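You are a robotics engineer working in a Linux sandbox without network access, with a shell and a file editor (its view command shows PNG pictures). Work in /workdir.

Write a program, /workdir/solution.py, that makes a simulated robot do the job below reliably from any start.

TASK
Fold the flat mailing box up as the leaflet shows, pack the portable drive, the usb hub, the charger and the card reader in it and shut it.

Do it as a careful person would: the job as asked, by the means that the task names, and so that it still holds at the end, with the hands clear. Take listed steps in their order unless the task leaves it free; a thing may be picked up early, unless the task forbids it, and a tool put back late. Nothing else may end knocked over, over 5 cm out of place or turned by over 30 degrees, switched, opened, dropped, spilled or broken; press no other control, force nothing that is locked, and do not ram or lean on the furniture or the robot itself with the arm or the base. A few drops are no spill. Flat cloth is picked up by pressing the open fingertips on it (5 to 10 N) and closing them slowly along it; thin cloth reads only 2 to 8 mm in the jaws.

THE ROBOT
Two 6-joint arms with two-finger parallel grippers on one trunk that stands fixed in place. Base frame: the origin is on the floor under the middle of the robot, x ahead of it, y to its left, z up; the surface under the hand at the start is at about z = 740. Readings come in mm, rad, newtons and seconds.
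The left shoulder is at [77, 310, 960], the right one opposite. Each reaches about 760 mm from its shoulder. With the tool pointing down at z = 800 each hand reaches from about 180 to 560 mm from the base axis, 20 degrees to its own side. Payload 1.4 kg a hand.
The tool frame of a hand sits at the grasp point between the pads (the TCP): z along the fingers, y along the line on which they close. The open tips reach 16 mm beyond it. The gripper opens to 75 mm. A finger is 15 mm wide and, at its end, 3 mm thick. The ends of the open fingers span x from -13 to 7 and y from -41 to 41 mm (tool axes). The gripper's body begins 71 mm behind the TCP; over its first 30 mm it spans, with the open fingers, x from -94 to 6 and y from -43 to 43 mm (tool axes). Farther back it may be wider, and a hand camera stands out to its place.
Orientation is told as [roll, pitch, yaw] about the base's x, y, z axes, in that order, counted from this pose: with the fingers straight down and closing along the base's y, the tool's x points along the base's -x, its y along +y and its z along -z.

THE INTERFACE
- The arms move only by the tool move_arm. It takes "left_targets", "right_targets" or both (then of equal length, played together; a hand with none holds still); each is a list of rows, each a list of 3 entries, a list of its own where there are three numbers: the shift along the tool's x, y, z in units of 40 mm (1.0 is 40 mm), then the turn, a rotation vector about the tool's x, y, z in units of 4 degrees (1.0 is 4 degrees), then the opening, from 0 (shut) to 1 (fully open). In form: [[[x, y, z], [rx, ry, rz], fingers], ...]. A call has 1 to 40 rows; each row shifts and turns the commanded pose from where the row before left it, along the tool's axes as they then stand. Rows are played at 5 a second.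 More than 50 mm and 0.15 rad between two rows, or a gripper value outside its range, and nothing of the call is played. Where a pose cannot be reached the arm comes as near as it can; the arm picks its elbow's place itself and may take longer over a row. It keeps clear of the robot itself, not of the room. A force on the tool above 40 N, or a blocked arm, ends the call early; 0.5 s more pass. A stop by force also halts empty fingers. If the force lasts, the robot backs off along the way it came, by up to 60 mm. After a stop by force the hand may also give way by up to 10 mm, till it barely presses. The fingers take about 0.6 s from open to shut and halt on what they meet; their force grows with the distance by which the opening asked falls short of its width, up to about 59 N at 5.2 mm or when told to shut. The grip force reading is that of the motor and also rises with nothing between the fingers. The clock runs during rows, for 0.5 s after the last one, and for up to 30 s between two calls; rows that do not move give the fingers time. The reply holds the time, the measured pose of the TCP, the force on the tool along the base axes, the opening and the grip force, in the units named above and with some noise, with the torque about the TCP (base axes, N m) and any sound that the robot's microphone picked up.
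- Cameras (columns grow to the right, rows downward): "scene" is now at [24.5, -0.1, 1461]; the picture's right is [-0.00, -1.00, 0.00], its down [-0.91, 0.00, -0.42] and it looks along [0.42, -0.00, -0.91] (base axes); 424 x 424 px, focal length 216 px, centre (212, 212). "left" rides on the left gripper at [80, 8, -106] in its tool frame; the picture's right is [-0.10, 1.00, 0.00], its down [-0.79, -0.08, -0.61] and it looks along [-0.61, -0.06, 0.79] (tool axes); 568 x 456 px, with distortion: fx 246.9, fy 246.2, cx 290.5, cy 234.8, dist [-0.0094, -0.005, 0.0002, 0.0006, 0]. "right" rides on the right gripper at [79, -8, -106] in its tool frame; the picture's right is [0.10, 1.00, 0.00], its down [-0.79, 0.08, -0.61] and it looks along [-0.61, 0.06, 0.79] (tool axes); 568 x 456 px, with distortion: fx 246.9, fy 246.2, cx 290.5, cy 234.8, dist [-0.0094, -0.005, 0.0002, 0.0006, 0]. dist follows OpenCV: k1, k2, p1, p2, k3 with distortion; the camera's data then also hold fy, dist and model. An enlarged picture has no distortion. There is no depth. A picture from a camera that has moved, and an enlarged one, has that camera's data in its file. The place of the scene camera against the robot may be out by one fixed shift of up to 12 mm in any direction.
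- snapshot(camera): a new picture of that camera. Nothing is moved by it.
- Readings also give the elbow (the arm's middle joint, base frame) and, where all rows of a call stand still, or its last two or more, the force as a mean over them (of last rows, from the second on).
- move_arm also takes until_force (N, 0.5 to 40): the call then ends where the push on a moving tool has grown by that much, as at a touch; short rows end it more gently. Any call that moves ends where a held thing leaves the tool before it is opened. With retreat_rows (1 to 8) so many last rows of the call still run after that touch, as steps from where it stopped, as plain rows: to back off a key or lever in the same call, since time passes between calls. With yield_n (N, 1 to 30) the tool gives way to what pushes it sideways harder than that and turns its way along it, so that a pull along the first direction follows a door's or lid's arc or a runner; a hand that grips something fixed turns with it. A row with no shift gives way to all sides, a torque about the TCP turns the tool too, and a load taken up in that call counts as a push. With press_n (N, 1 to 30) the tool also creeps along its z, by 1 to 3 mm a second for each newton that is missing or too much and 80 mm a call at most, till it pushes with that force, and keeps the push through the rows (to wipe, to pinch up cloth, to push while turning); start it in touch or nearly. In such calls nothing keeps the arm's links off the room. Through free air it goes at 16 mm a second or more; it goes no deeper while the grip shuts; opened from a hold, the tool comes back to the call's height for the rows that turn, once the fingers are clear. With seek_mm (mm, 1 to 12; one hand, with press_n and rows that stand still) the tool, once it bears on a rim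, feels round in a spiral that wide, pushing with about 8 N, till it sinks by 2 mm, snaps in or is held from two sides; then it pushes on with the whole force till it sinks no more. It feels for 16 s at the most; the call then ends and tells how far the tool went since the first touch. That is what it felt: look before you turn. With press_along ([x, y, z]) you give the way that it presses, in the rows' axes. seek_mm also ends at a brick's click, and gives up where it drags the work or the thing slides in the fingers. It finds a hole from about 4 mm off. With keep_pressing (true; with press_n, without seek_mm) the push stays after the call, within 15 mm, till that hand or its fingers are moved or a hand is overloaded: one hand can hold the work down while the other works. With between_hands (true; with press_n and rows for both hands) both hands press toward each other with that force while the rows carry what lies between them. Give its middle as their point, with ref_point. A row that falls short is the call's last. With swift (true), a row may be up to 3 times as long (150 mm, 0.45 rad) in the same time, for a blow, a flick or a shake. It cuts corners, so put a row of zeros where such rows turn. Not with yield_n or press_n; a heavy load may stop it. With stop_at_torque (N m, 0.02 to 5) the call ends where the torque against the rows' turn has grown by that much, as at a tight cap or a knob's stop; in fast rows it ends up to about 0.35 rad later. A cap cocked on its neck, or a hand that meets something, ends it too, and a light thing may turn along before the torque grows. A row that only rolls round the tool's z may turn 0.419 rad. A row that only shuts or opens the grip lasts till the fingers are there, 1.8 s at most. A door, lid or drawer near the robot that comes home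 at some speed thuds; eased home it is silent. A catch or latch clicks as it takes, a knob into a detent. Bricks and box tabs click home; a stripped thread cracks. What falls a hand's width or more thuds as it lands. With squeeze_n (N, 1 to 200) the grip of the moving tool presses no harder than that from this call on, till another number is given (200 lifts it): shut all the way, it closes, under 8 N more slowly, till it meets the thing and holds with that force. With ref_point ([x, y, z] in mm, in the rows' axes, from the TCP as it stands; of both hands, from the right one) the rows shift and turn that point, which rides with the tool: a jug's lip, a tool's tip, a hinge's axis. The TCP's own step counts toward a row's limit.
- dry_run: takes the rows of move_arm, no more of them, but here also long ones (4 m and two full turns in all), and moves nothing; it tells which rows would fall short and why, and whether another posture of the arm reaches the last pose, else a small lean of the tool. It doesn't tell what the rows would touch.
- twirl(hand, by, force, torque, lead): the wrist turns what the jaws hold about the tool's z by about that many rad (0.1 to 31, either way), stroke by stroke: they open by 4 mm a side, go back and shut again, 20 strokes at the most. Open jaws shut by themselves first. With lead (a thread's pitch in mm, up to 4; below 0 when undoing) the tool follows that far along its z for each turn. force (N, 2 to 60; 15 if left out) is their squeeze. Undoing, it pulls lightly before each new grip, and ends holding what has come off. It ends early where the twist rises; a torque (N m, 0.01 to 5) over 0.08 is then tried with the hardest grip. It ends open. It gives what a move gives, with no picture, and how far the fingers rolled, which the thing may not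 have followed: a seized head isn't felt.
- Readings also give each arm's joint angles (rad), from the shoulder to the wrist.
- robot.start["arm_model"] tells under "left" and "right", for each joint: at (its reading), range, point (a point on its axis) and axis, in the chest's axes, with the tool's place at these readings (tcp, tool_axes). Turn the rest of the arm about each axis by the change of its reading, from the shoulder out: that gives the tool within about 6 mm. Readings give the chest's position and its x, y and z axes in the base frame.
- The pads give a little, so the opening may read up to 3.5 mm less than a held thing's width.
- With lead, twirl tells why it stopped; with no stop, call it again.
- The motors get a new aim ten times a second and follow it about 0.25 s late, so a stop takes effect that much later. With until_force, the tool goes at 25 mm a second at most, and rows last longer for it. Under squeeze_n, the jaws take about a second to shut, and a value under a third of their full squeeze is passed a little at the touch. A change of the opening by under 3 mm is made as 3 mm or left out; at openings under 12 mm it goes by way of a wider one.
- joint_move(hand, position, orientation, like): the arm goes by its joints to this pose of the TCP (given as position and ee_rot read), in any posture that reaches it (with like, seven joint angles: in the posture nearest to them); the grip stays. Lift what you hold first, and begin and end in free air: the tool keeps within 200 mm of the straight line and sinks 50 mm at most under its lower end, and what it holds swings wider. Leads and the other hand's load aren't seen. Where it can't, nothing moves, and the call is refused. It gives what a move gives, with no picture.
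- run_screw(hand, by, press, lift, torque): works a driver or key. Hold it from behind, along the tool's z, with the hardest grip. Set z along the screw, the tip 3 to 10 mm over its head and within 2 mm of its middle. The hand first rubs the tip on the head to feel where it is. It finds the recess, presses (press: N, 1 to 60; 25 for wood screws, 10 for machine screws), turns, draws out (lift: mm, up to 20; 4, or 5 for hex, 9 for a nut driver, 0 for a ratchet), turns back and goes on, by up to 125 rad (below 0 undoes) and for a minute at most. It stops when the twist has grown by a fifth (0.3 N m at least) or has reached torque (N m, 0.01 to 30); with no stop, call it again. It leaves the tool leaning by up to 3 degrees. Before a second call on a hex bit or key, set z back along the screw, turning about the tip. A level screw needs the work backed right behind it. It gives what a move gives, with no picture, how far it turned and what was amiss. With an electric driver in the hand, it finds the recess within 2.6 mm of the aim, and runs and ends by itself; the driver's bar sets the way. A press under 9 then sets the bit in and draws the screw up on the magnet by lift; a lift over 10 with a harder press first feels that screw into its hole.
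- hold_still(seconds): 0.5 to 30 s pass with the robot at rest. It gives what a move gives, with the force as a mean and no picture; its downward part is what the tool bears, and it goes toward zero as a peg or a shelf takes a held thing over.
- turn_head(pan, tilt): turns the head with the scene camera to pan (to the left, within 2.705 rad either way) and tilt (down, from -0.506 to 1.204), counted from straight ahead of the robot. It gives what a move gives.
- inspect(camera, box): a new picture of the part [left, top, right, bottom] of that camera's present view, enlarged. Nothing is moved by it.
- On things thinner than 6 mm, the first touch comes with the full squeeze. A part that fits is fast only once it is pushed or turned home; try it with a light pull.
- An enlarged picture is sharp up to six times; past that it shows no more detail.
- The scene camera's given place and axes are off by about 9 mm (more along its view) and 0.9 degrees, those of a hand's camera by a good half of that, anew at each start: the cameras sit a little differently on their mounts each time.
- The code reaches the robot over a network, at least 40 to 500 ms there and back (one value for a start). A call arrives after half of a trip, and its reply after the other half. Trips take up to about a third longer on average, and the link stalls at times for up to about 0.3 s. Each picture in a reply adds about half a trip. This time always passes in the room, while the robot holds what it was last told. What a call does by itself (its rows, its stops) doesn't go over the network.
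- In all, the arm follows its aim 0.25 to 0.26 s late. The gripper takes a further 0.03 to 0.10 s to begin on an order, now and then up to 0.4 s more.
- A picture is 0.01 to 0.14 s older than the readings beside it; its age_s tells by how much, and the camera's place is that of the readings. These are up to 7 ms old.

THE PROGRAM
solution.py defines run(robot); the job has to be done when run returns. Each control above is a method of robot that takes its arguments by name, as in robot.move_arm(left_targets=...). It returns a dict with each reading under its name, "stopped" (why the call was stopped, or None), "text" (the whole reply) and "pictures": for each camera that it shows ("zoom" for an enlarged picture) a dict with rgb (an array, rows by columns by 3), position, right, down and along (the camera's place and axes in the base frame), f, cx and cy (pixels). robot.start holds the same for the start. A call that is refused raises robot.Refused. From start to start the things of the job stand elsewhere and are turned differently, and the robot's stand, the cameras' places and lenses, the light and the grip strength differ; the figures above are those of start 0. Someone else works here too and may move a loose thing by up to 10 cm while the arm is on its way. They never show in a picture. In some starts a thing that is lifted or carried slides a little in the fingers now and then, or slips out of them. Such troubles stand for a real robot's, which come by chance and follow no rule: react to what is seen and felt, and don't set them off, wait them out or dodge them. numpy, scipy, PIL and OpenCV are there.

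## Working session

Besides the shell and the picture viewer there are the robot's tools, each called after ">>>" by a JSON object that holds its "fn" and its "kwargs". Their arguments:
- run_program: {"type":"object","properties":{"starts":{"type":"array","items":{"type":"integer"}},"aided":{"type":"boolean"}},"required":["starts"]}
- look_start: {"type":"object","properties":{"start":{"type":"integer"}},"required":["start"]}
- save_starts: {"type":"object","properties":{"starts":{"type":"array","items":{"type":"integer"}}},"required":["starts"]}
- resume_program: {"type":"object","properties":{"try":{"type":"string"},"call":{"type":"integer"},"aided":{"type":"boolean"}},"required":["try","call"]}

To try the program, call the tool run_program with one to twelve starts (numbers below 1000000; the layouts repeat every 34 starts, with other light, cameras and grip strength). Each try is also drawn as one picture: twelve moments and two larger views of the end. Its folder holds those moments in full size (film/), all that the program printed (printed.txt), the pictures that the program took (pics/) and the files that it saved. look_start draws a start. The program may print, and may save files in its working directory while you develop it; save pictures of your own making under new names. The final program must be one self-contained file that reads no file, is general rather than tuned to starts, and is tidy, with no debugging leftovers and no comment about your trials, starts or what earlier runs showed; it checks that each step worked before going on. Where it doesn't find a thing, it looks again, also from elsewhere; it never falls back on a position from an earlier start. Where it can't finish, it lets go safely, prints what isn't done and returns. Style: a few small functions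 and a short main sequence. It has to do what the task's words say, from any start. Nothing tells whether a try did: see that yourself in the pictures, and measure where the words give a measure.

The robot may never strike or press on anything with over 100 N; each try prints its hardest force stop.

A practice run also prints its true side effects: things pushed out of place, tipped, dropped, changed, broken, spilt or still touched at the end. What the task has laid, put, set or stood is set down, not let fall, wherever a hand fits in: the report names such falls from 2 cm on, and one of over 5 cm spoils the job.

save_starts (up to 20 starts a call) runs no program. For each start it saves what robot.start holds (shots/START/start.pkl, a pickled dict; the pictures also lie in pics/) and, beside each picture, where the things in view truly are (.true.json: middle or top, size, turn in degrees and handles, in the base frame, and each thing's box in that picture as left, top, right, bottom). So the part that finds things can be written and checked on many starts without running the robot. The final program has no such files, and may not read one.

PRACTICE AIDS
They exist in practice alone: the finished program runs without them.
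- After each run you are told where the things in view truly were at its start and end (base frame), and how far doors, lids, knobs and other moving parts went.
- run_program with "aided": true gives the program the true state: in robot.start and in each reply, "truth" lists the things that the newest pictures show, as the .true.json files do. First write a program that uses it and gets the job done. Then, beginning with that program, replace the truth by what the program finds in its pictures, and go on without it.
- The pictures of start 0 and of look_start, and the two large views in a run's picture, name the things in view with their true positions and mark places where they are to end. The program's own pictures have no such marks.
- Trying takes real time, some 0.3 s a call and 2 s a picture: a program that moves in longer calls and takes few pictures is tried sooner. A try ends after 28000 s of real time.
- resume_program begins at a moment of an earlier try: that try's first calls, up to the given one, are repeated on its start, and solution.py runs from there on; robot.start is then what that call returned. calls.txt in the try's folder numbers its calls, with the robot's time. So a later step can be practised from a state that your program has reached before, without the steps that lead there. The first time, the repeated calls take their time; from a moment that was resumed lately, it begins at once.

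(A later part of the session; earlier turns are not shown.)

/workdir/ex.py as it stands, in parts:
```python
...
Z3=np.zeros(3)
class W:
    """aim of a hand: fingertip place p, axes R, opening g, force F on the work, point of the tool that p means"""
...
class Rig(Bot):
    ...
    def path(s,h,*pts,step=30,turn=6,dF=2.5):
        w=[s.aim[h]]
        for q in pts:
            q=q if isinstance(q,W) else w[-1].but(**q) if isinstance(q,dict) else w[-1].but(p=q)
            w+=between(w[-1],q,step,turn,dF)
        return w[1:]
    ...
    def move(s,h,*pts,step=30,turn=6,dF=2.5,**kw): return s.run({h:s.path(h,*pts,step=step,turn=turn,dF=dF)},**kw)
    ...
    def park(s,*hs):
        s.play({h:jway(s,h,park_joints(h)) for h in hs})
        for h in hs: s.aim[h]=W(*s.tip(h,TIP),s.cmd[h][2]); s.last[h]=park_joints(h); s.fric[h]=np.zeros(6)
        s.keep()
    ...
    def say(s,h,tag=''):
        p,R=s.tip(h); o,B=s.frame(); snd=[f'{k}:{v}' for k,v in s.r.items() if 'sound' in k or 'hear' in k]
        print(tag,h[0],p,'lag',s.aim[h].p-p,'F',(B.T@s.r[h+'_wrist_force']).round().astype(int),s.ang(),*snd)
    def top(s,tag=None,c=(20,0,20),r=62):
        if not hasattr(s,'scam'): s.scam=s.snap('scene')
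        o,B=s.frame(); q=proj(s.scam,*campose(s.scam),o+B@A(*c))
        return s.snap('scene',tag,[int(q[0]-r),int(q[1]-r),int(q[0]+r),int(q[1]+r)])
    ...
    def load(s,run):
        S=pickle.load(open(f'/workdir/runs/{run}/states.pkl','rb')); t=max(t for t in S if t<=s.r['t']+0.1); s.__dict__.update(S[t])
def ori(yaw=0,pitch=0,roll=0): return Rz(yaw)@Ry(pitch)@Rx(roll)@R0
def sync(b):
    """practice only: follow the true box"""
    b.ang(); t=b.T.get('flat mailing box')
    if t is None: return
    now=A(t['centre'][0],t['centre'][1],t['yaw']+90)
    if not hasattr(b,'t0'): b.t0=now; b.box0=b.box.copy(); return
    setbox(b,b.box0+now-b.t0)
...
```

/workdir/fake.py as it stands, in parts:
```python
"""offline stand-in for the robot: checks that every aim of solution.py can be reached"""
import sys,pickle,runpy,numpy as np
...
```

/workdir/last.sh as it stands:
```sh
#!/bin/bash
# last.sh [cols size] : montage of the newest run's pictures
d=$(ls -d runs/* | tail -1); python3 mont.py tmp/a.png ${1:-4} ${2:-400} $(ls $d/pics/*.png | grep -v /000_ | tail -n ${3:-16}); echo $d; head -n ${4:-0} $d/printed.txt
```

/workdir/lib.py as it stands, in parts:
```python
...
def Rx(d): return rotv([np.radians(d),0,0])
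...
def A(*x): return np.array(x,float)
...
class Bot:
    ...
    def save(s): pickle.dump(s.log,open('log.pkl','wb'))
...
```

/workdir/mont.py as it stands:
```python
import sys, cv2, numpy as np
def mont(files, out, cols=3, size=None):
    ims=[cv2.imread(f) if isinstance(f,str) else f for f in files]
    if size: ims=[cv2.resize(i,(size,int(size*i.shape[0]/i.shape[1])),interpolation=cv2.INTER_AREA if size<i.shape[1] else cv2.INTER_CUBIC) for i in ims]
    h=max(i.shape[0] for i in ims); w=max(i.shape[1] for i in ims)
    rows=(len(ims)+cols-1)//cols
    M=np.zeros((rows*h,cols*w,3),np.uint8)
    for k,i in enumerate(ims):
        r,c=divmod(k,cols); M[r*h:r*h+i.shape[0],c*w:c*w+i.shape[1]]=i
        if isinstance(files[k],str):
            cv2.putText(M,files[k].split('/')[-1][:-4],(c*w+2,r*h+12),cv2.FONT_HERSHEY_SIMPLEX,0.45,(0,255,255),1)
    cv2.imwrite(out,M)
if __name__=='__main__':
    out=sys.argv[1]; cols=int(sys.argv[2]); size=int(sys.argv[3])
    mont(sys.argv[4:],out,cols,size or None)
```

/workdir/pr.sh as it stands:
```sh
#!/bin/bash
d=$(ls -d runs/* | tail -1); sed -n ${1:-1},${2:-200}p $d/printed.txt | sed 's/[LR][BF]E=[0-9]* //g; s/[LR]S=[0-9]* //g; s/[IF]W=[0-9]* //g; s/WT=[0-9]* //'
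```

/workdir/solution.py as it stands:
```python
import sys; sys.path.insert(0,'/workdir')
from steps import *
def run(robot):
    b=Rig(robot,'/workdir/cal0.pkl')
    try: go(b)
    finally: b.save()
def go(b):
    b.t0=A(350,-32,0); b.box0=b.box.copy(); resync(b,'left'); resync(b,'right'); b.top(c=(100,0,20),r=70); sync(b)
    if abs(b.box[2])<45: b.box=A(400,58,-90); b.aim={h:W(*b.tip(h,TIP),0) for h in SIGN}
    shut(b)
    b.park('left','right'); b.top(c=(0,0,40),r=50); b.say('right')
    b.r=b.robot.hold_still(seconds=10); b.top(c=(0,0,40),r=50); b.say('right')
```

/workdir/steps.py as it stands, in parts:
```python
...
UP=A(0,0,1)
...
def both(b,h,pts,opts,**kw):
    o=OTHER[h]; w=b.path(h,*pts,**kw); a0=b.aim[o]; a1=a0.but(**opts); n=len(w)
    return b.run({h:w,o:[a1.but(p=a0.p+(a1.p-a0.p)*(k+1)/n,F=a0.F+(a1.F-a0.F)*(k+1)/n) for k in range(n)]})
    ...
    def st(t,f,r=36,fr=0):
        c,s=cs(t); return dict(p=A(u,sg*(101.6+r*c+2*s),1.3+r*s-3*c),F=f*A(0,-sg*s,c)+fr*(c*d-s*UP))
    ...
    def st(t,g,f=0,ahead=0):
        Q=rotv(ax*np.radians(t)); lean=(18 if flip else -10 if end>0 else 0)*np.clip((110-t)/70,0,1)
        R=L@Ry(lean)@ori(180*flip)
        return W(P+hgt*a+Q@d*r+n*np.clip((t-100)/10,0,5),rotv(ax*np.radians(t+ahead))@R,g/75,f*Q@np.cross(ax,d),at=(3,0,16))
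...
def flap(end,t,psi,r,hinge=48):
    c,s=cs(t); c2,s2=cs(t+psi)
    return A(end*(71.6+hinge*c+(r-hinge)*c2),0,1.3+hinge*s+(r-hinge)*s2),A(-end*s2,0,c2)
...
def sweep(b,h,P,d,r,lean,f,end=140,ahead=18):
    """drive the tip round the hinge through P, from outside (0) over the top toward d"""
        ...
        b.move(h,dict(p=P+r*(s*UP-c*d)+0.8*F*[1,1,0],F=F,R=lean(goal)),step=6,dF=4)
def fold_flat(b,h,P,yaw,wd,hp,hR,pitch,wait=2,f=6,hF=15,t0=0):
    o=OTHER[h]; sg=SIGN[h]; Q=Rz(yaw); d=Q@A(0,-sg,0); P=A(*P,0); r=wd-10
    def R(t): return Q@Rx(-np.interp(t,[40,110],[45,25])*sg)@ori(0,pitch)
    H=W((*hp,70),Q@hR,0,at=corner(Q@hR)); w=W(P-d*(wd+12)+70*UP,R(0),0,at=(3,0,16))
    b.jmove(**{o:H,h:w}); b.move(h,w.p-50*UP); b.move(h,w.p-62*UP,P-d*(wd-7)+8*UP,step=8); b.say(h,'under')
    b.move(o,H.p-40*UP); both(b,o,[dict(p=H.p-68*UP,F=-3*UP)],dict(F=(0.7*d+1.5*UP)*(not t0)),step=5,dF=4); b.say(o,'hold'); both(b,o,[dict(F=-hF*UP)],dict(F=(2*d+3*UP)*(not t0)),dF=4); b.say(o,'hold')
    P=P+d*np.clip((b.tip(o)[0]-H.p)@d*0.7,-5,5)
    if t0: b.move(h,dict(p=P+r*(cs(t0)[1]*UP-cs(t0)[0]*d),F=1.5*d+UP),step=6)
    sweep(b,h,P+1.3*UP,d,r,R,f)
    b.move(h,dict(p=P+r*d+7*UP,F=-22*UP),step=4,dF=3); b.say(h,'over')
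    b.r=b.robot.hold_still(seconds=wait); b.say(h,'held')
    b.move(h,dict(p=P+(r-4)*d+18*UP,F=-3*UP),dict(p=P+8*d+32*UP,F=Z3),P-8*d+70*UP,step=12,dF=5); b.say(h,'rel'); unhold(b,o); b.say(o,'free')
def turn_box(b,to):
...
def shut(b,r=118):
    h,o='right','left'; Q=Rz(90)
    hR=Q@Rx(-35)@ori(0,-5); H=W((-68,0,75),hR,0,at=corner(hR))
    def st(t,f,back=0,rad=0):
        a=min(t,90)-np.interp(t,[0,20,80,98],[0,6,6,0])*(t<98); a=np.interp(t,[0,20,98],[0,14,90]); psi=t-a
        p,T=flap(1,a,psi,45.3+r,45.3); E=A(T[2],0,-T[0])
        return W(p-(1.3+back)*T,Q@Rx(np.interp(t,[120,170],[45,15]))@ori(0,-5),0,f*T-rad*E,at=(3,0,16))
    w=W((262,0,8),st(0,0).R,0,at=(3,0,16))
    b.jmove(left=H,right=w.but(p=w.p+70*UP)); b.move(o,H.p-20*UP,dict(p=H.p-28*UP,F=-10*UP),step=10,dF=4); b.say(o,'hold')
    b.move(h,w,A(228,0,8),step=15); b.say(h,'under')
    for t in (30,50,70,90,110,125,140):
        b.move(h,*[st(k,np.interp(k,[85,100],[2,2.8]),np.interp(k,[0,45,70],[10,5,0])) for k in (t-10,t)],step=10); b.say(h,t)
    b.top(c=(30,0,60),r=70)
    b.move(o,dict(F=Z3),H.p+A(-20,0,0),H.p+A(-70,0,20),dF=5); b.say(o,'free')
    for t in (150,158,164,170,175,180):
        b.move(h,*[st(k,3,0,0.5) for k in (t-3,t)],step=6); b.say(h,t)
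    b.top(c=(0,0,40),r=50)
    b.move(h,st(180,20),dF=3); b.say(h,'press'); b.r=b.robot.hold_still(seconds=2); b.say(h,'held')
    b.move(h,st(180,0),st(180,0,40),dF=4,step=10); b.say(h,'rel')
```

View /workdir/tmp/a.png

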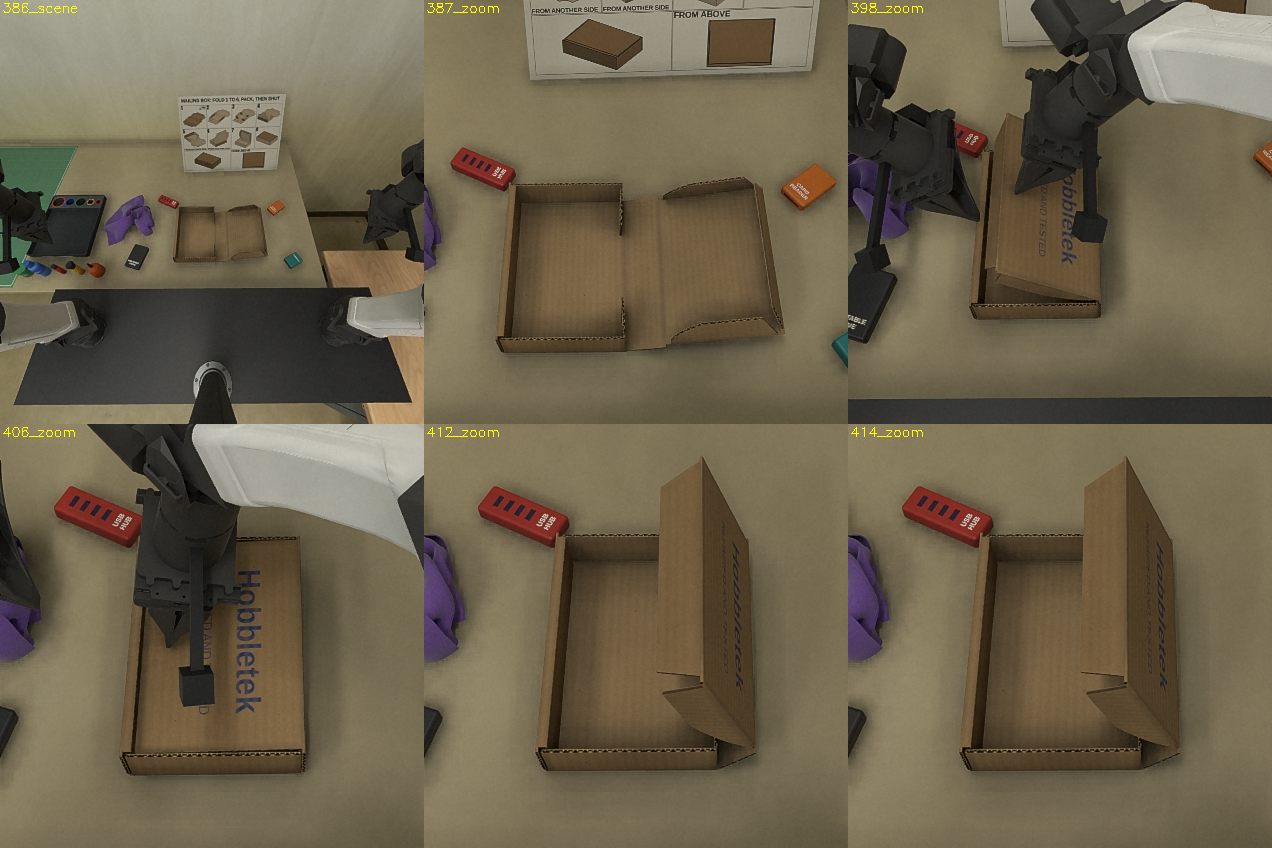

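```bash
cd /workdir; sed -n 278,323p runs/052_start0/calls.txt | tr '\n' ';'; python3 -c "
import pickle,numpy as np,cv2
S=pickle.load(open('shots/0/start.pkl','rb'))
"; ls pics tmp | head -60
```

```text
278 536.7 s joint_move;279 537.6 s joint_move;280 537.8 s snapshot;281 538.1 s inspect;282 542.1 s move_arm;283 543.2 s move_arm;284 545.0 s move_arm;285 546.1 s move_arm;286 548.0 s move_arm;287 549.3 s move_arm;288 550.8 s move_arm;289 551.9 s move_arm;290 553.2 s move_arm;291 554.6 s move_arm;292 555.7 s move_arm;293 557.8 s move_arm;294 560.5 s hold_still;295 563.2 s move_arm;296 565.1 s move_arm;297 569.0 s move_arm;298 573.2 s move_arm;299 574.3 s move_arm;300 575.4 s move_arm;301 580.2 s move_arm;302 582.4 s move_arm;303 587.1 s move_arm;304 587.3 s inspect;305 591.5 s move_arm;306 592.6 s move_arm;307 594.3 s move_arm;308 595.4 s move_arm;309 597.4 s move_arm;310 599.1 s move_arm;311 600.5 s move_arm;312 601.8 s move_arm;313 602.9 s move_arm;314 604.0 s move_arm;315 605.2 s move_arm;316 606.3 s move_arm;317 608.4 s move_arm;318 617.1 s hold_still;319 619.8 s move_arm;320 622.2 s move_arm;321 626.1 s move_arm;322 626.3 s inspect;pics:

tmp:
a.png
b.png
pnp.pkl
```

```bash
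cd /workdir; python3 - <<'E'
s=open('steps.py').read()
s=s.replace("wait=2,f=6,hF=15,t0=0):","wait=2,f=6,hF=15,t0=0,end=None):")
s=s.replace("""    sweep(b,h,P+1.3*UP,d,r,R,f)
    b.move(h,dict(p=P+r*d+7*UP,F=-22*UP),step=4,dF=3); b.say(h,'over')
    b.r=b.robot.hold_still(seconds=wait); b.say(h,'held')
""","""    sweep(b,h,P+1.3*UP,d,r,R,f,end or 140)
    if not end:
        b.move(h,dict(p=P+r*d+7*UP,F=-22*UP),step=4,dF=3); b.say(h,'over')
        b.r=b.robot.hold_still(seconds=wait); b.say(h,'held')
""")
s=s.replace("""    b.move(o,dict(F=Z3),H.p+A(-20,0,0),H.p+A(-70,0,20),dF=5); b.say(o,'free')
    for t in (150,158,164,170,175,180):
        b.move(h,*[st(k,3,0,0.5) for k in (t-3,t)],step=6); b.say(h,t)
""","""    b.move(o,dict(F=Z3),W((-92,0,64),Q@Rx(-55)@ori(0,-5),0,at=(0,0,16)),dF=5); b.say(o,'free')
    for t in (150,156):
        b.move(h,*[st(k,2.4,0,0.5) for k in (t-3,t)],step=6); b.say(h,t)
    b.move(o,A(-74,0,66),dict(p=A(-58,0,66),F=(2.5,0,0)),step=5,dF=1); b.say(o,'tuck'); b.top(c=(0,0,40),r=50)
    for t in (161,166,170):
        b.move(h,*[st(k,3,-1,1) for k in (t-2,t)],step=6); b.say(h,t)
    b.move(o,dict(p=A(-75,0,66),F=Z3),A(-140,0,90)); b.say(o,'free')
    for t in (175,180):
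        b.move(h,*[st(k,5,0,-1) for k in (t-3,t)],step=6); b.say(h,t)
""")
open('steps.py','w').write(s)
s=open('solution.py').read()
s=s.replace("    shut(b)\n","    fold_flat(b,'right',(251,0),90,38,(183,0),Rx(-35)@ori(0,-5),-5,f=7.5,hF=21,end=138); b.park('left','right'); b.top(c=(100,0,20),r=70); sync(b)\n    shut(b)\n")
open('solution.py','w').write(s)
E
python3 fake.py
```

```text
ok 77.19999999999997
```

>>> {"fn": "resume_program", "kwargs": {"try": "052_start0", "call": 304, "aided": true}}

```text
start 0: the program ran to its end; ended at 678 s after 51 calls; force stops 0; side effects: none; picture: runs/054_start0/film.png
truly, at the start (base frame, mm): flat mailing box middle [350.0, -32.0, 741.0], turned -90.0 degrees; portable drive middle [295.0, 263.0, 748.0], turned -107.0 degrees; flat mailing box inside top [352.0, -32.0, 743.0], turned -90.0 degrees; usb hub middle [529.0, 177.0, 749.0], turned -27.0 degrees; charger middle [278.0, -281.0, 750.0], turned 28.0 degrees; card reader middle [498.0, -258.0, 748.0], turned -143.0 degrees; key brush middle [245.0, 445.0, 781.0], turned -90.0 degrees; lens pen middle [245.0, 505.0, 773.0], turned -90.0 degrees; flat mailing box right side middle [350.0, -156.0, 741.0], turned to 0.0 degrees (shut 90.0, open 0.0); flat mailing box right front ear middle [253.0, -156.0, 741.0], turned to -0.0 degrees (shut 90.0, open 0.0); air bulb middle [245.0, 385.0, 784.0], turned -90.0 degrees; flat mailing box front wall middle [256.0, -32.0, 741.0], turned to -0.0 degrees (shut 90.0, open 0.0); flat mailing box wall top middle [230.0, -32.0, 741.0], turned to -0.0 degrees (shut 90.0, open 0.0); flat mailing box inner wall middle [205.0, -32.0, 741.0], turned to 0.0 degrees (shut 90.0, open 0.0); flat mailing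 box right back ear middle [444.0, -156.0, 741.0], turned to 0.0 degrees (shut 90.0, open 0.0); flat mailing box back wall middle [445.0, -32.0, 741.0], turned to -0.0 degrees (shut 90.0, open 0.0)
truly, at the end (base frame, mm): flat mailing box middle [389.0, 68.0, 741.0], turned -179.0 degrees; portable drive middle [295.0, 263.0, 748.0], turned -107.0 degrees; flat mailing box inside top [389.0, 66.0, 743.0], turned -179.0 degrees; usb hub middle [529.0, 177.0, 749.0], turned -27.0 degrees; charger middle [278.0, -281.0, 750.0], turned 28.0 degrees; card reader middle [498.0, -258.0, 748.0], turned -143.0 degrees; key brush middle [245.0, 445.0, 781.0], turned -90.0 degrees; air bulb middle [245.0, 385.0, 784.0], turned -90.0 degrees; lens pen middle [245.0, 505.0, 773.0], turned -90.0 degrees; purple cloth middle [446.0, 296.0, 760.0], its own corners [[392.0, 222.0, 742.0], [460.0, 269.0, 741.0], [571.0, 291.0, 741.0], [341.0, 377.0, 741.0]], 31% lying open; kit tray middle [426.0, 540.0, 753.0], turned -90.0 degrees; flat mailing box wall top middle [388.0, 137.0, 786.0], turned to 94.6 degrees (shut 90.0, open 0.0); flat mailing box front wall middle [388.0, 140.0, 764.0], turned to 89.4 degrees (shut 90.0, open 0.0); flat mailing box inner wall middle [388.0, 133.0, 764.0], turned to 84.5 degrees (shut 90.0, open 0.0); flat mailing box right side middle [288.0, 66.0, 764.0], turned to 89.7 degrees (shut 90.0, open 0.0); flat mailing box right lid wing middle [297.0, -10.0, 844.0], turned to 99.6 degrees (shut 90.0, open 0.0)
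truly, parts that move: flat mailing box right side turns from 90 (shut) to 0 (open) degrees: 0 at the start, 0 to 89.7 on the way, 89.7 at the end; flat mailing box right front ear turns from 90 (shut) to 0 (open) degrees: -0 at the start, -0 to 90 on the way, 89.6 at the end; flat mailing box front wall turns from 90 (shut) to 0 (open) degrees: -0 at the start, -0 to 90.6 on the way, 89.4 at the end; flat mailing box wall top turns from 90 (shut) to 0 (open) degrees: -0 at the start, -0 to 94.6 on the way, 94.6 at the end; flat mailing box inner wall turns from 90 (shut) to 0 (open) degrees: 0 at the start, 0 to 88.8 on the way, 84.5 at the end; flat mailing box right back ear turns from 90 (shut) to 0 (open) degrees: 0 at the start, 0 to 91.9 on the way, 91.8 at the end; flat mailing box back wall turns from 90 (shut) to 0 (open) degrees: -0 at the start, -0 to 90.6 on the way, 86 at the end; flat mailing box left side turns from 90 (shut) to 0 (open) degrees: 91.6 at the start, 91.5 to 91.6 on the way, 91.5 at the end
  -0.7] F [3 0 1] FW=91 IW=89 LLW=100 LS=92 L=20 LF=84 RFE=90 RLW=100 RS=89 WT=90 | 379,58,742 y-90 t0
125 r [  2.2  -2.9 142.1] lag [2.8 2.9 1.9] F [ 2 -2  1] FW=90 IW=89 LLW=100 LS=92 L=36 LF=84 RFE=90 RLW=100 RS=89 WT=90 | 379,58,742 y-90 t0
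140 r [-20.3  -2.8 120.4] lag [2.3 2.8 3. ] F [ 2 -2  2] BW=91 FW=90 IW=89 LLW=100 LS=92 L=51 LF=84 RFE=90 RLW=100 WT=90 | 379,58,741 y-90 t0
free l [-92.8  -2.3  60.8] lag [0.8 2.3 3.2] F [-1  0  2] BW=91 FW=89 IW=89 LLW=100 L=51 LF=84 RFE=90 RLW=100 RS=89 WT=90 | 379,59,741 y-90 t0
150 r [-30.9  -2.8 103.4] lag [1.  2.8 3.3] F [ 1 -2  1] BW=91 FW=89 IW=89 LLW=100 L=61 LF=84 RFE=90 RLW=100 RS=89 WT=90 | 379,59,741 y-90 t0
156 r [-35.6  -3.1  92.4] lag [-0.1  3.1  3.4] F [ 2 -2  2] BW=91 FW=89 IW=89 LLW=100 L=66 LF=84 RFE=90 RLW=100 RS=89 WT=90 | 379,59,741 y-90 t0
tuck l [-55.5  -2.1  67.8] lag [-2.5  2.1 -1.8] F [-2  3 -1] BW=91 FW=89 IW=89 LLW=100 L=67 LF=103 RFE=90 RLW=100 RS=89 WT=90 | 379,56,741 y-90 t0
161 r [-34.3  -3.9  78.8] lag [-5.6  3.9  6.5] F [ 2 -2  2] BW=90 FW=89 IW=89 LLW=100 L=74 LF=94 RFE=90 RLW=100 RS=89 WT=90 | 379,52,741 y-90 t0
166 r [-34.2  -3.5  78. ] lag [-8.6  3.5 -2.5] F [ 3 -2  5] BW=90 FW=89 IW=89 LLW=100 L=74 LF=94 RFE=90 RLW=100 RS=89 WT=90 | 379,52,741 y-90 t0
170 r [-34.6  -3.5  77.7] lag [-10.    3.5 -10.3] F [ 5 -2  7] BW=90 FW=89 IW=89 LLW=100 L=74 LF=94 RFE=90 RLW=100 RS=89 WT=90 | 379,52,741 y-90 t0
free l [-141.1    0.6   89.9] lag [ 1.1 -0.6  0.1] F [ 0 -1  0] BW=91 FW=89 IW=89 LLW=100 L=74 LF=95 RFE=90 RLW=100 RS=89 WT=90 | 379,52,741 y-90 t0
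175 r [-47.1  -1.2  77.1] lag [  1.3   1.2 -19. ] F [ 4  1 13] BW=91 FW=89 IW=89 LLW=100 L=74 LF=95 RFE=90 RLW=100 RS=89 WT=90 | 381,65,741 y-89 t0
180 r [-46.9  -1.5  76.2] lag [  0.5   1.5 -28.3] F [ 4  0 18] BW=91 FW=89 IW=89 LLW=100 L=74 LF=95 RFE=90 RLW=100 RS=89 WT=90 | 381,65,741 y-89 t0
press r [-39.4  -4.4  65.9] lag [ -7.    4.4 -18. ] F [ 5  0 30] BW=86 FW=89 IW=86 LLW=100 L=79 LF=88 RFE=90 RLW=100 RS=89 WT=93 | 381,65,741 y-89 t0
held r [-39.4  -4.5  65.7] lag [ -7.    4.5 -17.8] F [ 4 -1 28] BW=86 FW=89 IW=85 LLW=100 L=79 LF=88 RFE=90 RLW=100 RS=90 WT=94 | 381,65,741 y-89 t0
rel r [-46.4   0.5  90.1] lag [ 0.  -0.5 -2.2] F [ 1 -1  0] BW=86 FW=89 IW=84 LLW=100 L=73 LF=84 RFE=90 RLW=100 RS=90 WT=95 | 383,71,741 y-89 t0
 r [ 449.7 -124.7  228.5] lag [0. 0. 0.] F [0 1 1] FW=89 IW=84 RFE=90 RS=90 WT=95 | 389,68,741 y-89 t0
 r [ 449.7 -125.2  228.3] lag [0.  0.5 0.2] F [0 1 0] FW=89 IW=84 RFE=90 RS=90 WT=95 | 389,68,741 y-89 t0
```

```bash
cd /workdir; ./last.sh 3 424 6; sed 's/[LR][BF]E=[0-9]* //g; s/[LR]S=[0-9]* //g; s/[IF]W=[0-9]* //g; s/WT=[0-9]* //' $(ls -d runs/* | tail -1)/printed.txt | head -24
```

```text
runs/054_start0
resync left [ 0.5 -0.3  0.1] [ 0.  -0.1 -0.1]
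resync right [0.1 0.  0. ] [-0.1  0.   0. ]
under r [281.6  -1.6   6.6] lag [0.4 1.6 1.4] F [1 0 0] BW=13 LLW=100 RLW=100 | 379,60,741 y-90 t0
hold l [180.2  -4.1   3.8] lag [ 2.8  4.1 -1.8] F [-4 -2  6] BW=13 LLW=100 L=4 LF=8 RLW=100 | 379,57,757 y-90 t13
hold l [175.7  -2.6  -2.4] lag [7.3 2.6 4.4] F [-5 -2 25] BW=13 LLW=100 LF=21 RLW=100 | 379,57,757 y-90 t13
th11 r37 f7.5 r [280.3   0.2   8.4] lag [ 1.7 -0.2 -0.4] F [ 2  0 -4] BW=13 LLW=100 LF=21 RLW=100 | 379,57,757 y-90 t13
th49 r31 f7.5 r [260.9   0.3  24.4] lag [ 4.2 -0.3 -9.5] F [7 0 0] BW=13 LLW=100 LF=64 RLW=100 | 379,57,757 y-90 t13
th66 r28 f5.1 r [253.5   0.7  27.3] lag [-0.3 -0.7 -0.3] F [ 5  2 -3] BW=13 LLW=100 LF=84 RLW=100 | 379,57,757 y-90 t13
th82 r28 f4.8 r [246.2   1.4  28.7] lag [-1.2 -1.4  0.5] F [ 5  2 -1] BW=13 LLW=100 LF=101 RLW=100 | 379,57,757 y-90 t13
th103 r31 f4.6 r [235.4   2.   31.3] lag [ 2.1 -2.  -2.5] F [ 5  1 -1] BW=13 LLW=100 LF=120 RLW=100 | 379,57,757 y-90 t13
th118 r29 f3.9 r [229.4   1.6  27.2] lag [-0.5 -1.6 -1.9] F [ 5 -2  1] BW=13 LLW=100 LF=132 RLW=100 | 379,57,757 y-90 t13
th137 r27 f3.8 r [223.8   1.5  20.1] lag [-0.2 -1.5  0.6] F [ 2 -1  3] BW=13 LLW=100 LF=148 RLW=100 | 379,57,757 y-90 t13
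th154 r27 f3.5 r [220.3   1.3  12.9] lag [-1.4 -1.3  0.3] F [2 0 4] BW=13 LLW=100 LF=163 RLW=100 | 379,57,757 y-90 t13
rel r [255.4  -1.4  68.8] lag [-1.4  1.4  1.2] F [-1  1  0] BW=13 LLW=100 LF=84 RLW=100 | 379,57,757 y-90 t13
free l [182.2   2.3  71.3] lag [ 0.8 -2.3 -1.3] F [ 1  1 -1] BW=14 LLW=100 LF=84 RLW=100 | 379,59,741 y-90 t0
hold l [-71.   -1.   47.2] lag [ 3.   1.  -0.2] F [-3 -1 14] LLW=100 LF=84 RLW=100 | 379,59,741 y-90 t0
under r [227.4  -2.9   6.1] lag [0.6 2.9 1.9] F [ 1  0 -1] LLW=100 LF=84 RLW=100 | 379,59,741 y-90 t0
30 r [215.7   1.2  78.1] lag [ 3.5 -1.2 -6.4] F [0 0 0] LLW=100 L=1 LF=84 RLW=100 | 379,59,741 y-90 t0
50 r [180.3  -0.2 125.4] lag [ 4.2  0.2 -6.1] F [ 0 -1 -2] LLW=100 L=4 LF=84 RLW=100 | 379,59,742 y-90 t0
70 r [129.2  -1.3 155.6] lag [ 4.8  1.3 -3.6] F [ 1  0 -1] LLW=100 L=7 LF=84 RLW=100 | 379,58,742 y-90 t0
90 r [ 74.4  -0.5 166.1] lag [ 4.6  0.5 -2. ] F [ 2 -1  0] LLW=100 L=8 LF=84 RLW=100 | 379,58,742 y-90 t0
110 r [ 29.5  -2.  158.6] lag [ 2.9  2.  -0.7] F [3 0 1] LLW=100 L=20 LF=84 RLW=100 | 379,58,742 y-90 t0
125 r [  2.2  -2.9 142.1] lag [2.8 2.9 1.9] F [ 2 -2  1] LLW=100 L=36 LF=84 RLW=100 | 379,58,742 y-90 t0
140 r [-20.3  -2.8 120.4] lag [2.3 2.8 3. ] F [ 2 -2  2] BW=91 LLW=100 L=51 LF=84 RLW=100 | 379,58,741 y-90 t0
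```

View /workdir/tmp/a.png

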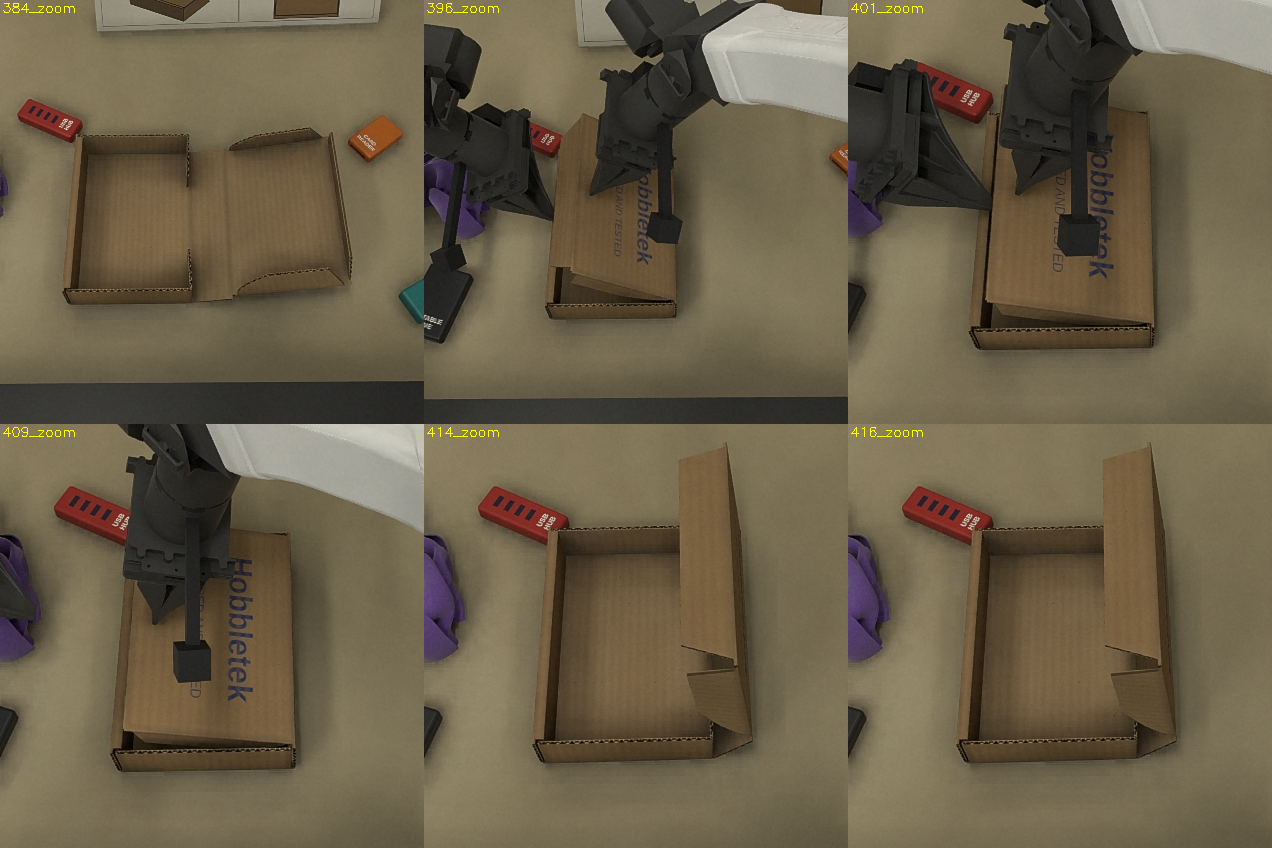

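```bash
cd /workdir; sed -n 323,356p runs/054_start0/calls.txt | tr '\n' ';'; python3 -c "
import pickle
S=pickle.load(open('runs/054_start0/states.pkl','rb'))
for t,s in S.items(): print(t,s['aim']['left'].p,s['aim']['right'].p)
" | tail -32
```

```text
323 614.2 s move_arm;324 618.1 s move_arm;325 618.3 s inspect;326 621.3 s move_arm;327 623.0 s move_arm;328 625.4 s move_arm;329 627.5 s move_arm;330 629.4 s move_arm;331 631.8 s move_arm;332 633.7 s move_arm;333 635.6 s move_arm;334 637.3 s move_arm;335 639.0 s move_arm;336 639.2 s inspect;337 641.2 s move_arm;338 643.0 s move_arm;339 644.5 s move_arm;340 646.8 s move_arm;341 647.0 s inspect;342 648.4 s move_arm;343 649.7 s move_arm;344 650.8 s move_arm;345 652.4 s move_arm;346 653.9 s move_arm;347 655.2 s move_arm;348 655.4 s inspect;349 657.4 s move_arm;350 660.1 s hold_still;351 662.6 s move_arm;352 666.7 s move_arm;353 666.9 s inspect;354 677.8 s hold_still;355 678.0 s inspect;604.2 [183.   0.   2.] [253.2  -0.   27. ]
605.3 [183.   0.   2.] [245.    0.   29.2]
606.4 [183.   0.   2.] [237.5   0.   28.9]
607.5 [183.   0.   2.] [229.    0.   25.3]
608.6 [183.   0.   2.] [223.6   0.   20.7]
609.8 [183.   0.   2.] [219.    0.   13.2]
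611.9 [183.   0.   2.] [254.  -0.  70.]
614.2 [183.   0.  70.] [254.  -0.  70.]
618.1 [-344.8 -126.1  228.9] [ 447.  -127.9  226.8]
621.3 [-68.   0.  75.] [262.   0.  78.]
623.0 [-68.   0.  47.] [262.   0.  78.]
625.4 [-68.   0.  47.] [228.   0.   8.]
627.5 [-68.   0.  47.] [219.2   0.   71.6]
629.4 [-68.   0.  47.] [184.5   0.  119.3]
631.8 [-68.   0.  47.] [133.9   0.  152. ]
633.7 [-68.   0.  47.] [ 79.    0.  164.2]
635.6 [-68.   0.  47.] [ 32.5   0.  157.9]
637.3 [-68.   0.  47.] [  5.   0. 144.]
639.0 [-68.   0.  47.] [-18.    0.  123.4]
641.2 [-92.   0.  64.] [-18.    0.  123.4]
643.0 [-92.   0.  64.] [-29.9   0.  106.7]
644.5 [-92.   0.  64.] [-35.7   0.   95.8]
646.8 [-58.   0.  66.] [-35.7   0.   95.8]
648.4 [-58.   0.  66.] [-39.9   0.   85.3]
649.7 [-58.   0.  66.] [-42.8   0.   75.4]
650.8 [-58.   0.  66.] [-44.6   0.   67.4]
652.4 [-140.    0.   90.] [-44.6   0.   67.4]
653.9 [-140.    0.   90.] [-45.8   0.   58.2]
655.2 [-140.    0.   90.] [-46.4   0.   47.9]
657.4 [-140.    0.   90.] [-46.4   0.   47.9]
662.6 [-140.    0.   90.] [-46.4   0.   87.9]
666.7 [-344.1 -127.6  229.6] [ 449.7 -124.7  228.5]
```

```bash
cd /workdir; cat >> steps.py <<'E'
def lidst(t,f,back=0,rad=0,r=118):
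    a=np.interp(t,[0,20,98],[0,14,90]); p,T=flap(1,a,t-a,45.3+r,45.3); E=A(T[2],0,-T[0])
    return W(p-(1.3+back)*T,Rz(90)@Rx(np.interp(t,[120,170],[45,15]))@ori(0,-5),0,f*T-rad*E,at=(3,0,16))
def shut2(b):
    h,o='right','left'; Q=Rz(90); st=lidst
    b.move(o,dict(F=Z3),W((-92,0,64),Q@Rx(-55)@ori(0,-5),0,at=(0,0,16)),dF=5); b.say(o,'free')
    for t in (150,156):
        b.move(h,*[st(k,2.4,0,0) for k in (t-3,t)],step=6); b.say(h,t)
    b.move(o,A(-74,0,66),dict(p=A(-58,0,66),F=(2.5,0,0)),step=5,dF=1); b.say(o,'tuck')
    both(b,h,[st(k,2.6,0,-0.3) for k in (158,160,162,164)],dict(p=A(-48,0,60),F=(2.5,0,-1)),step=6); b.say(h,164)
    b.move(h,st(168,3,0,0)); b.say(h,168)
    b.move(o,dict(p=A(-75,0,66),F=Z3),A(-140,0,90)); b.say(o,'free')
    for t in (172,175,178,180):
        b.move(h,st(t,5,0,-1),step=6); b.say(h,t)
    b.top(c=(0,0,40),r=50)
    b.move(h,st(180,20),dF=3); b.say(h,'press'); b.r=b.robot.hold_still(seconds=2); b.say(h,'held')
    b.move(h,st(180,0),st(180,0,10),dF=4,step=10); b.say(h,'rel')
    b.move(h,st(180,0,40),dF=4,step=10); b.say(h,'rel')
E
cat > solution.py <<'E'
import sys; sys.path.insert(0,'/workdir')
from steps import *
def run(robot):
    b=Rig(robot,'/workdir/cal0.pkl')
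    try: go(b)
    finally: b.save()
def go(b):
    b.load('054_start0')
    shut2(b)
    b.park('left','right'); b.top(c=(0,0,40),r=50); b.say('right')
    b.r=b.robot.hold_still(seconds=10); b.top(c=(0,0,40),r=50); b.say('right')
E
```

```text
(no output)
```

>>> {"fn": "resume_program", "kwargs": {"try": "054_start0", "call": 336, "aided": true}}

```text
start 0: the program ran to its end; ended at 679 s after 21 calls; force stops 0; side effects: none; picture: runs/055_start0/film.png
truly, at the start (base frame, mm): flat mailing box middle [350.0, -32.0, 741.0], turned -90.0 degrees; portable drive middle [295.0, 263.0, 748.0], turned -107.0 degrees; flat mailing box inside top [352.0, -32.0, 743.0], turned -90.0 degrees; usb hub middle [529.0, 177.0, 749.0], turned -27.0 degrees; charger middle [278.0, -281.0, 750.0], turned 28.0 degrees; card reader middle [498.0, -258.0, 748.0], turned -143.0 degrees; key brush middle [245.0, 445.0, 781.0], turned -90.0 degrees; lens pen middle [245.0, 505.0, 773.0], turned -90.0 degrees; flat mailing box right side middle [350.0, -156.0, 741.0], turned to 0.0 degrees (shut 90.0, open 0.0); flat mailing box right front ear middle [253.0, -156.0, 741.0], turned to -0.0 degrees (shut 90.0, open 0.0); air bulb middle [245.0, 385.0, 784.0], turned -90.0 degrees; flat mailing box front wall middle [256.0, -32.0, 741.0], turned to -0.0 degrees (shut 90.0, open 0.0); flat mailing box wall top middle [230.0, -32.0, 741.0], turned to -0.0 degrees (shut 90.0, open 0.0); flat mailing box inner wall middle [205.0, -32.0, 741.0], turned to 0.0 degrees (shut 90.0, open 0.0); flat mailing box right back ear middle [444.0, -156.0, 741.0], turned to 0.0 degrees (shut 90.0, open 0.0); flat mailing box back wall middle [445.0, -32.0, 741.0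], turned to -0.0 degrees (shut 90.0, open 0.0)
truly, at the end (base frame, mm): flat mailing box middle [382.0, 64.0, 741.0], turned -180.0 degrees; portable drive middle [295.0, 263.0, 748.0], turned -107.0 degrees; flat mailing box inside top [382.0, 62.0, 743.0], turned -180.0 degrees; usb hub middle [529.0, 177.0, 749.0], turned -27.0 degrees; charger middle [278.0, -281.0, 750.0], turned 28.0 degrees; card reader middle [498.0, -258.0, 748.0], turned -143.0 degrees; key brush middle [245.0, 445.0, 781.0], turned -90.0 degrees; air bulb middle [245.0, 385.0, 784.0], turned -90.0 degrees; lens pen middle [245.0, 505.0, 773.0], turned -90.0 degrees; purple cloth middle [446.0, 296.0, 760.0], its own corners [[392.0, 222.0, 742.0], [460.0, 269.0, 741.0], [571.0, 291.0, 741.0], [341.0, 377.0, 741.0]], 31% lying open; kit tray middle [426.0, 540.0, 753.0], turned -90.0 degrees; flat mailing box wall top middle [381.0, 132.0, 787.0], turned to 90.2 degrees (shut 90.0, open 0.0); flat mailing box front wall middle [381.0, 136.0, 764.0], turned to 89.3 degrees (shut 90.0, open 0.0); flat mailing box inner wall middle [381.0, 128.0, 764.0], turned to 88.9 degrees (shut 90.0, open 0.0); flat mailing box right side middle [280.0, 63.0, 764.0], turned to 89.6 degrees (shut 90.0, open 0.0); flat mailing box lid flap middle [382.0, 23.0, 900.0], turned to 84.1 degrees (shut 90.0, open 0.0)
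truly, parts that move: flat mailing box right side turns from 90 (shut) to 0 (open) degrees: 0 at the start, 0 to 89.6 on the way, 89.6 at the end; flat mailing box right front ear turns from 90 (shut) to 0 (open) degrees: -0 at the start, -0 to -0 on the way, -0 at the end; flat mailing box front wall turns from 90 (shut) to 0 (open) degrees: -0 at the start, -0 to 90.6 on the way, 89.3 at the end; flat mailing box wall top turns from 90 (shut) to 0 (open) degrees: -0 at the start, -0 to 90.5 on the way, 90.2 at the end; flat mailing box inner wall turns from 90 (shut) to 0 (open) degrees: 0 at the start, 0 to 88.9 on the way, 88.9 at the end; flat mailing box right back ear turns from 90 (shut) to 0 (open) degrees: 0 at the start, 0 to 0 on the way, 0 at the end; flat mailing box back wall turns from 90 (shut) to 0 (open) degrees: -0 at the start, -0 to 90.6 on the way, 85.2 at the end; flat mailing box lid flap turns from 90 (shut) to 0 (open) degrees: 0.6 at the start, 0.6 to 163.1 on the way, 84.1 at the end
free l [-92.8  -2.   61.6] lag [0.8 2.  2.4] F [1 0 1] BW=91 FW=89 IW=89 LLW=100 LS=92 L=51 LF=84 RLW=100 RS=89 WT=90 | 379,59,741 y-90 t0
150 r [-31.6  -2.8 105.2] lag [1.6 2.8 1.5] F [ 2 -2  2] BW=91 FW=89 IW=89 LLW=100 LS=92 L=60 LF=84 RLW=100 RS=89 WT=90 | 379,60,741 y-90 t0
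156 r [-37.4  -2.5  93.9] lag [1.7 2.5 1.8] F [ 1 -1  1] BW=91 FW=89 IW=89 LLW=100 LS=92 L=66 LF=84 RLW=100 RS=89 WT=90 | 379,60,741 y-90 t0
tuck l [-59.7  -1.4  61.3] lag [1.7 1.4 4.7] F [-1  1 -3] BW=91 FW=89 IW=89 LLW=100 LS=92 L=66 LF=102 RLW=100 RS=89 WT=90 | 379,60,741 y-90 t0
164 r [-41.5  -3.3  83.2] lag [-0.   3.3 -2.8] F [ 2 -1  3] BW=91 FW=89 IW=89 LLW=100 LS=92 L=71 LF=119 RLW=100 RS=89 WT=90 | 378,60,741 y-90 t0
168 r [-46.5  -2.8  80.5] lag [ 2.9  2.8 -8.1] F [ 2 -2  4] BW=91 FW=89 IW=89 LLW=100 LS=92 L=72 LF=125 RLW=100 RS=89 WT=90 | 379,65,741 y-89 t0
free l [-141.     1.2   91.3] lag [ 1.  -1.2 -1.3] F [0 0 0] BW=90 FW=89 IW=89 LLW=100 LS=92 L=76 LF=96 RLW=100 RS=89 WT=90 | 379,64,741 y-89 t0
172 r [-46.6  -4.6  53.8] lag [ 1.5  4.6 10.6] F [ 2 -2  1] BW=90 FW=89 IW=89 LLW=100 LS=92 L=87 LF=92 RLW=100 RS=89 WT=90 | 379,63,741 y-89 t0
175 r [-45.8  -4.6  44.6] lag [-0.   4.6 13.6] F [1 0 3] BW=90 FW=89 IW=89 LLW=100 LS=92 L=92 LF=88 RLW=100 RS=89 WT=90 | 378,63,741 y-89 t0
178 r [-45.8  -4.8  41.9] lag [-0.5  4.8 10.1] F [-1  0  5] BW=90 FW=89 IW=89 LLW=100 LS=92 L=92 LF=88 RLW=100 RS=90 WT=90 | 378,63,741 y-89 t0
180 r [-45.9  -5.   41.6] lag [-0.5  5.   6.3] F [ 1 -1  6] BW=90 FW=89 IW=89 LLW=100 LS=92 L=92 LF=88 RLW=100 RS=90 WT=90 | 378,63,741 y-89 t0
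press r [-43.2  -5.1  38.3] lag [-3.2  5.1  9.6] F [ 0  1 21] BW=90 FW=89 IW=89 LLW=100 LS=92 L=92 LF=88 RLW=100 RS=90 WT=90 | 378,63,741 y-89 t0
held r [-42.7  -4.8  38.2] lag [-3.7  4.8  9.7] F [ 1  2 20] BW=90 FW=89 IW=89 LLW=100 LS=92 L=92 LF=88 RLW=100 RS=90 WT=90 | 378,63,741 y-89 t0
rel r [-44.9  -2.8  56.5] lag [-1.5  2.8  1.4] F [ 1 -2  0] BW=87 FW=89 IW=89 LLW=100 LS=92 L=89 LF=89 RLW=100 RS=90 WT=90 | 379,63,741 y-89 t0
rel r [-45.5  -1.5  86.6] lag [-0.9  1.5  1.3] F [ 0 -1 -1] BW=85 FW=89 IW=89 LLW=100 LS=92 L=76 LF=85 RLW=100 RS=90 WT=90 | 379,65,741 y-90 t0
 r [ 448.1 -125.2  229.2] lag [0. 0. 0.] F [0 1 0] FW=89 IW=89 LF=84 RS=90 WT=90 | 382,64,741 y-90 t0
 r [ 448.  -125.7  229.1] lag [0.1 0.5 0.1] F [0 1 0] FW=89 IW=89 LF=84 RS=90 WT=90 | 382,64,741 y-90 t0
```

```bash
cd /workdir; ./last.sh 3 424 3
```

```text
runs/055_start0
```

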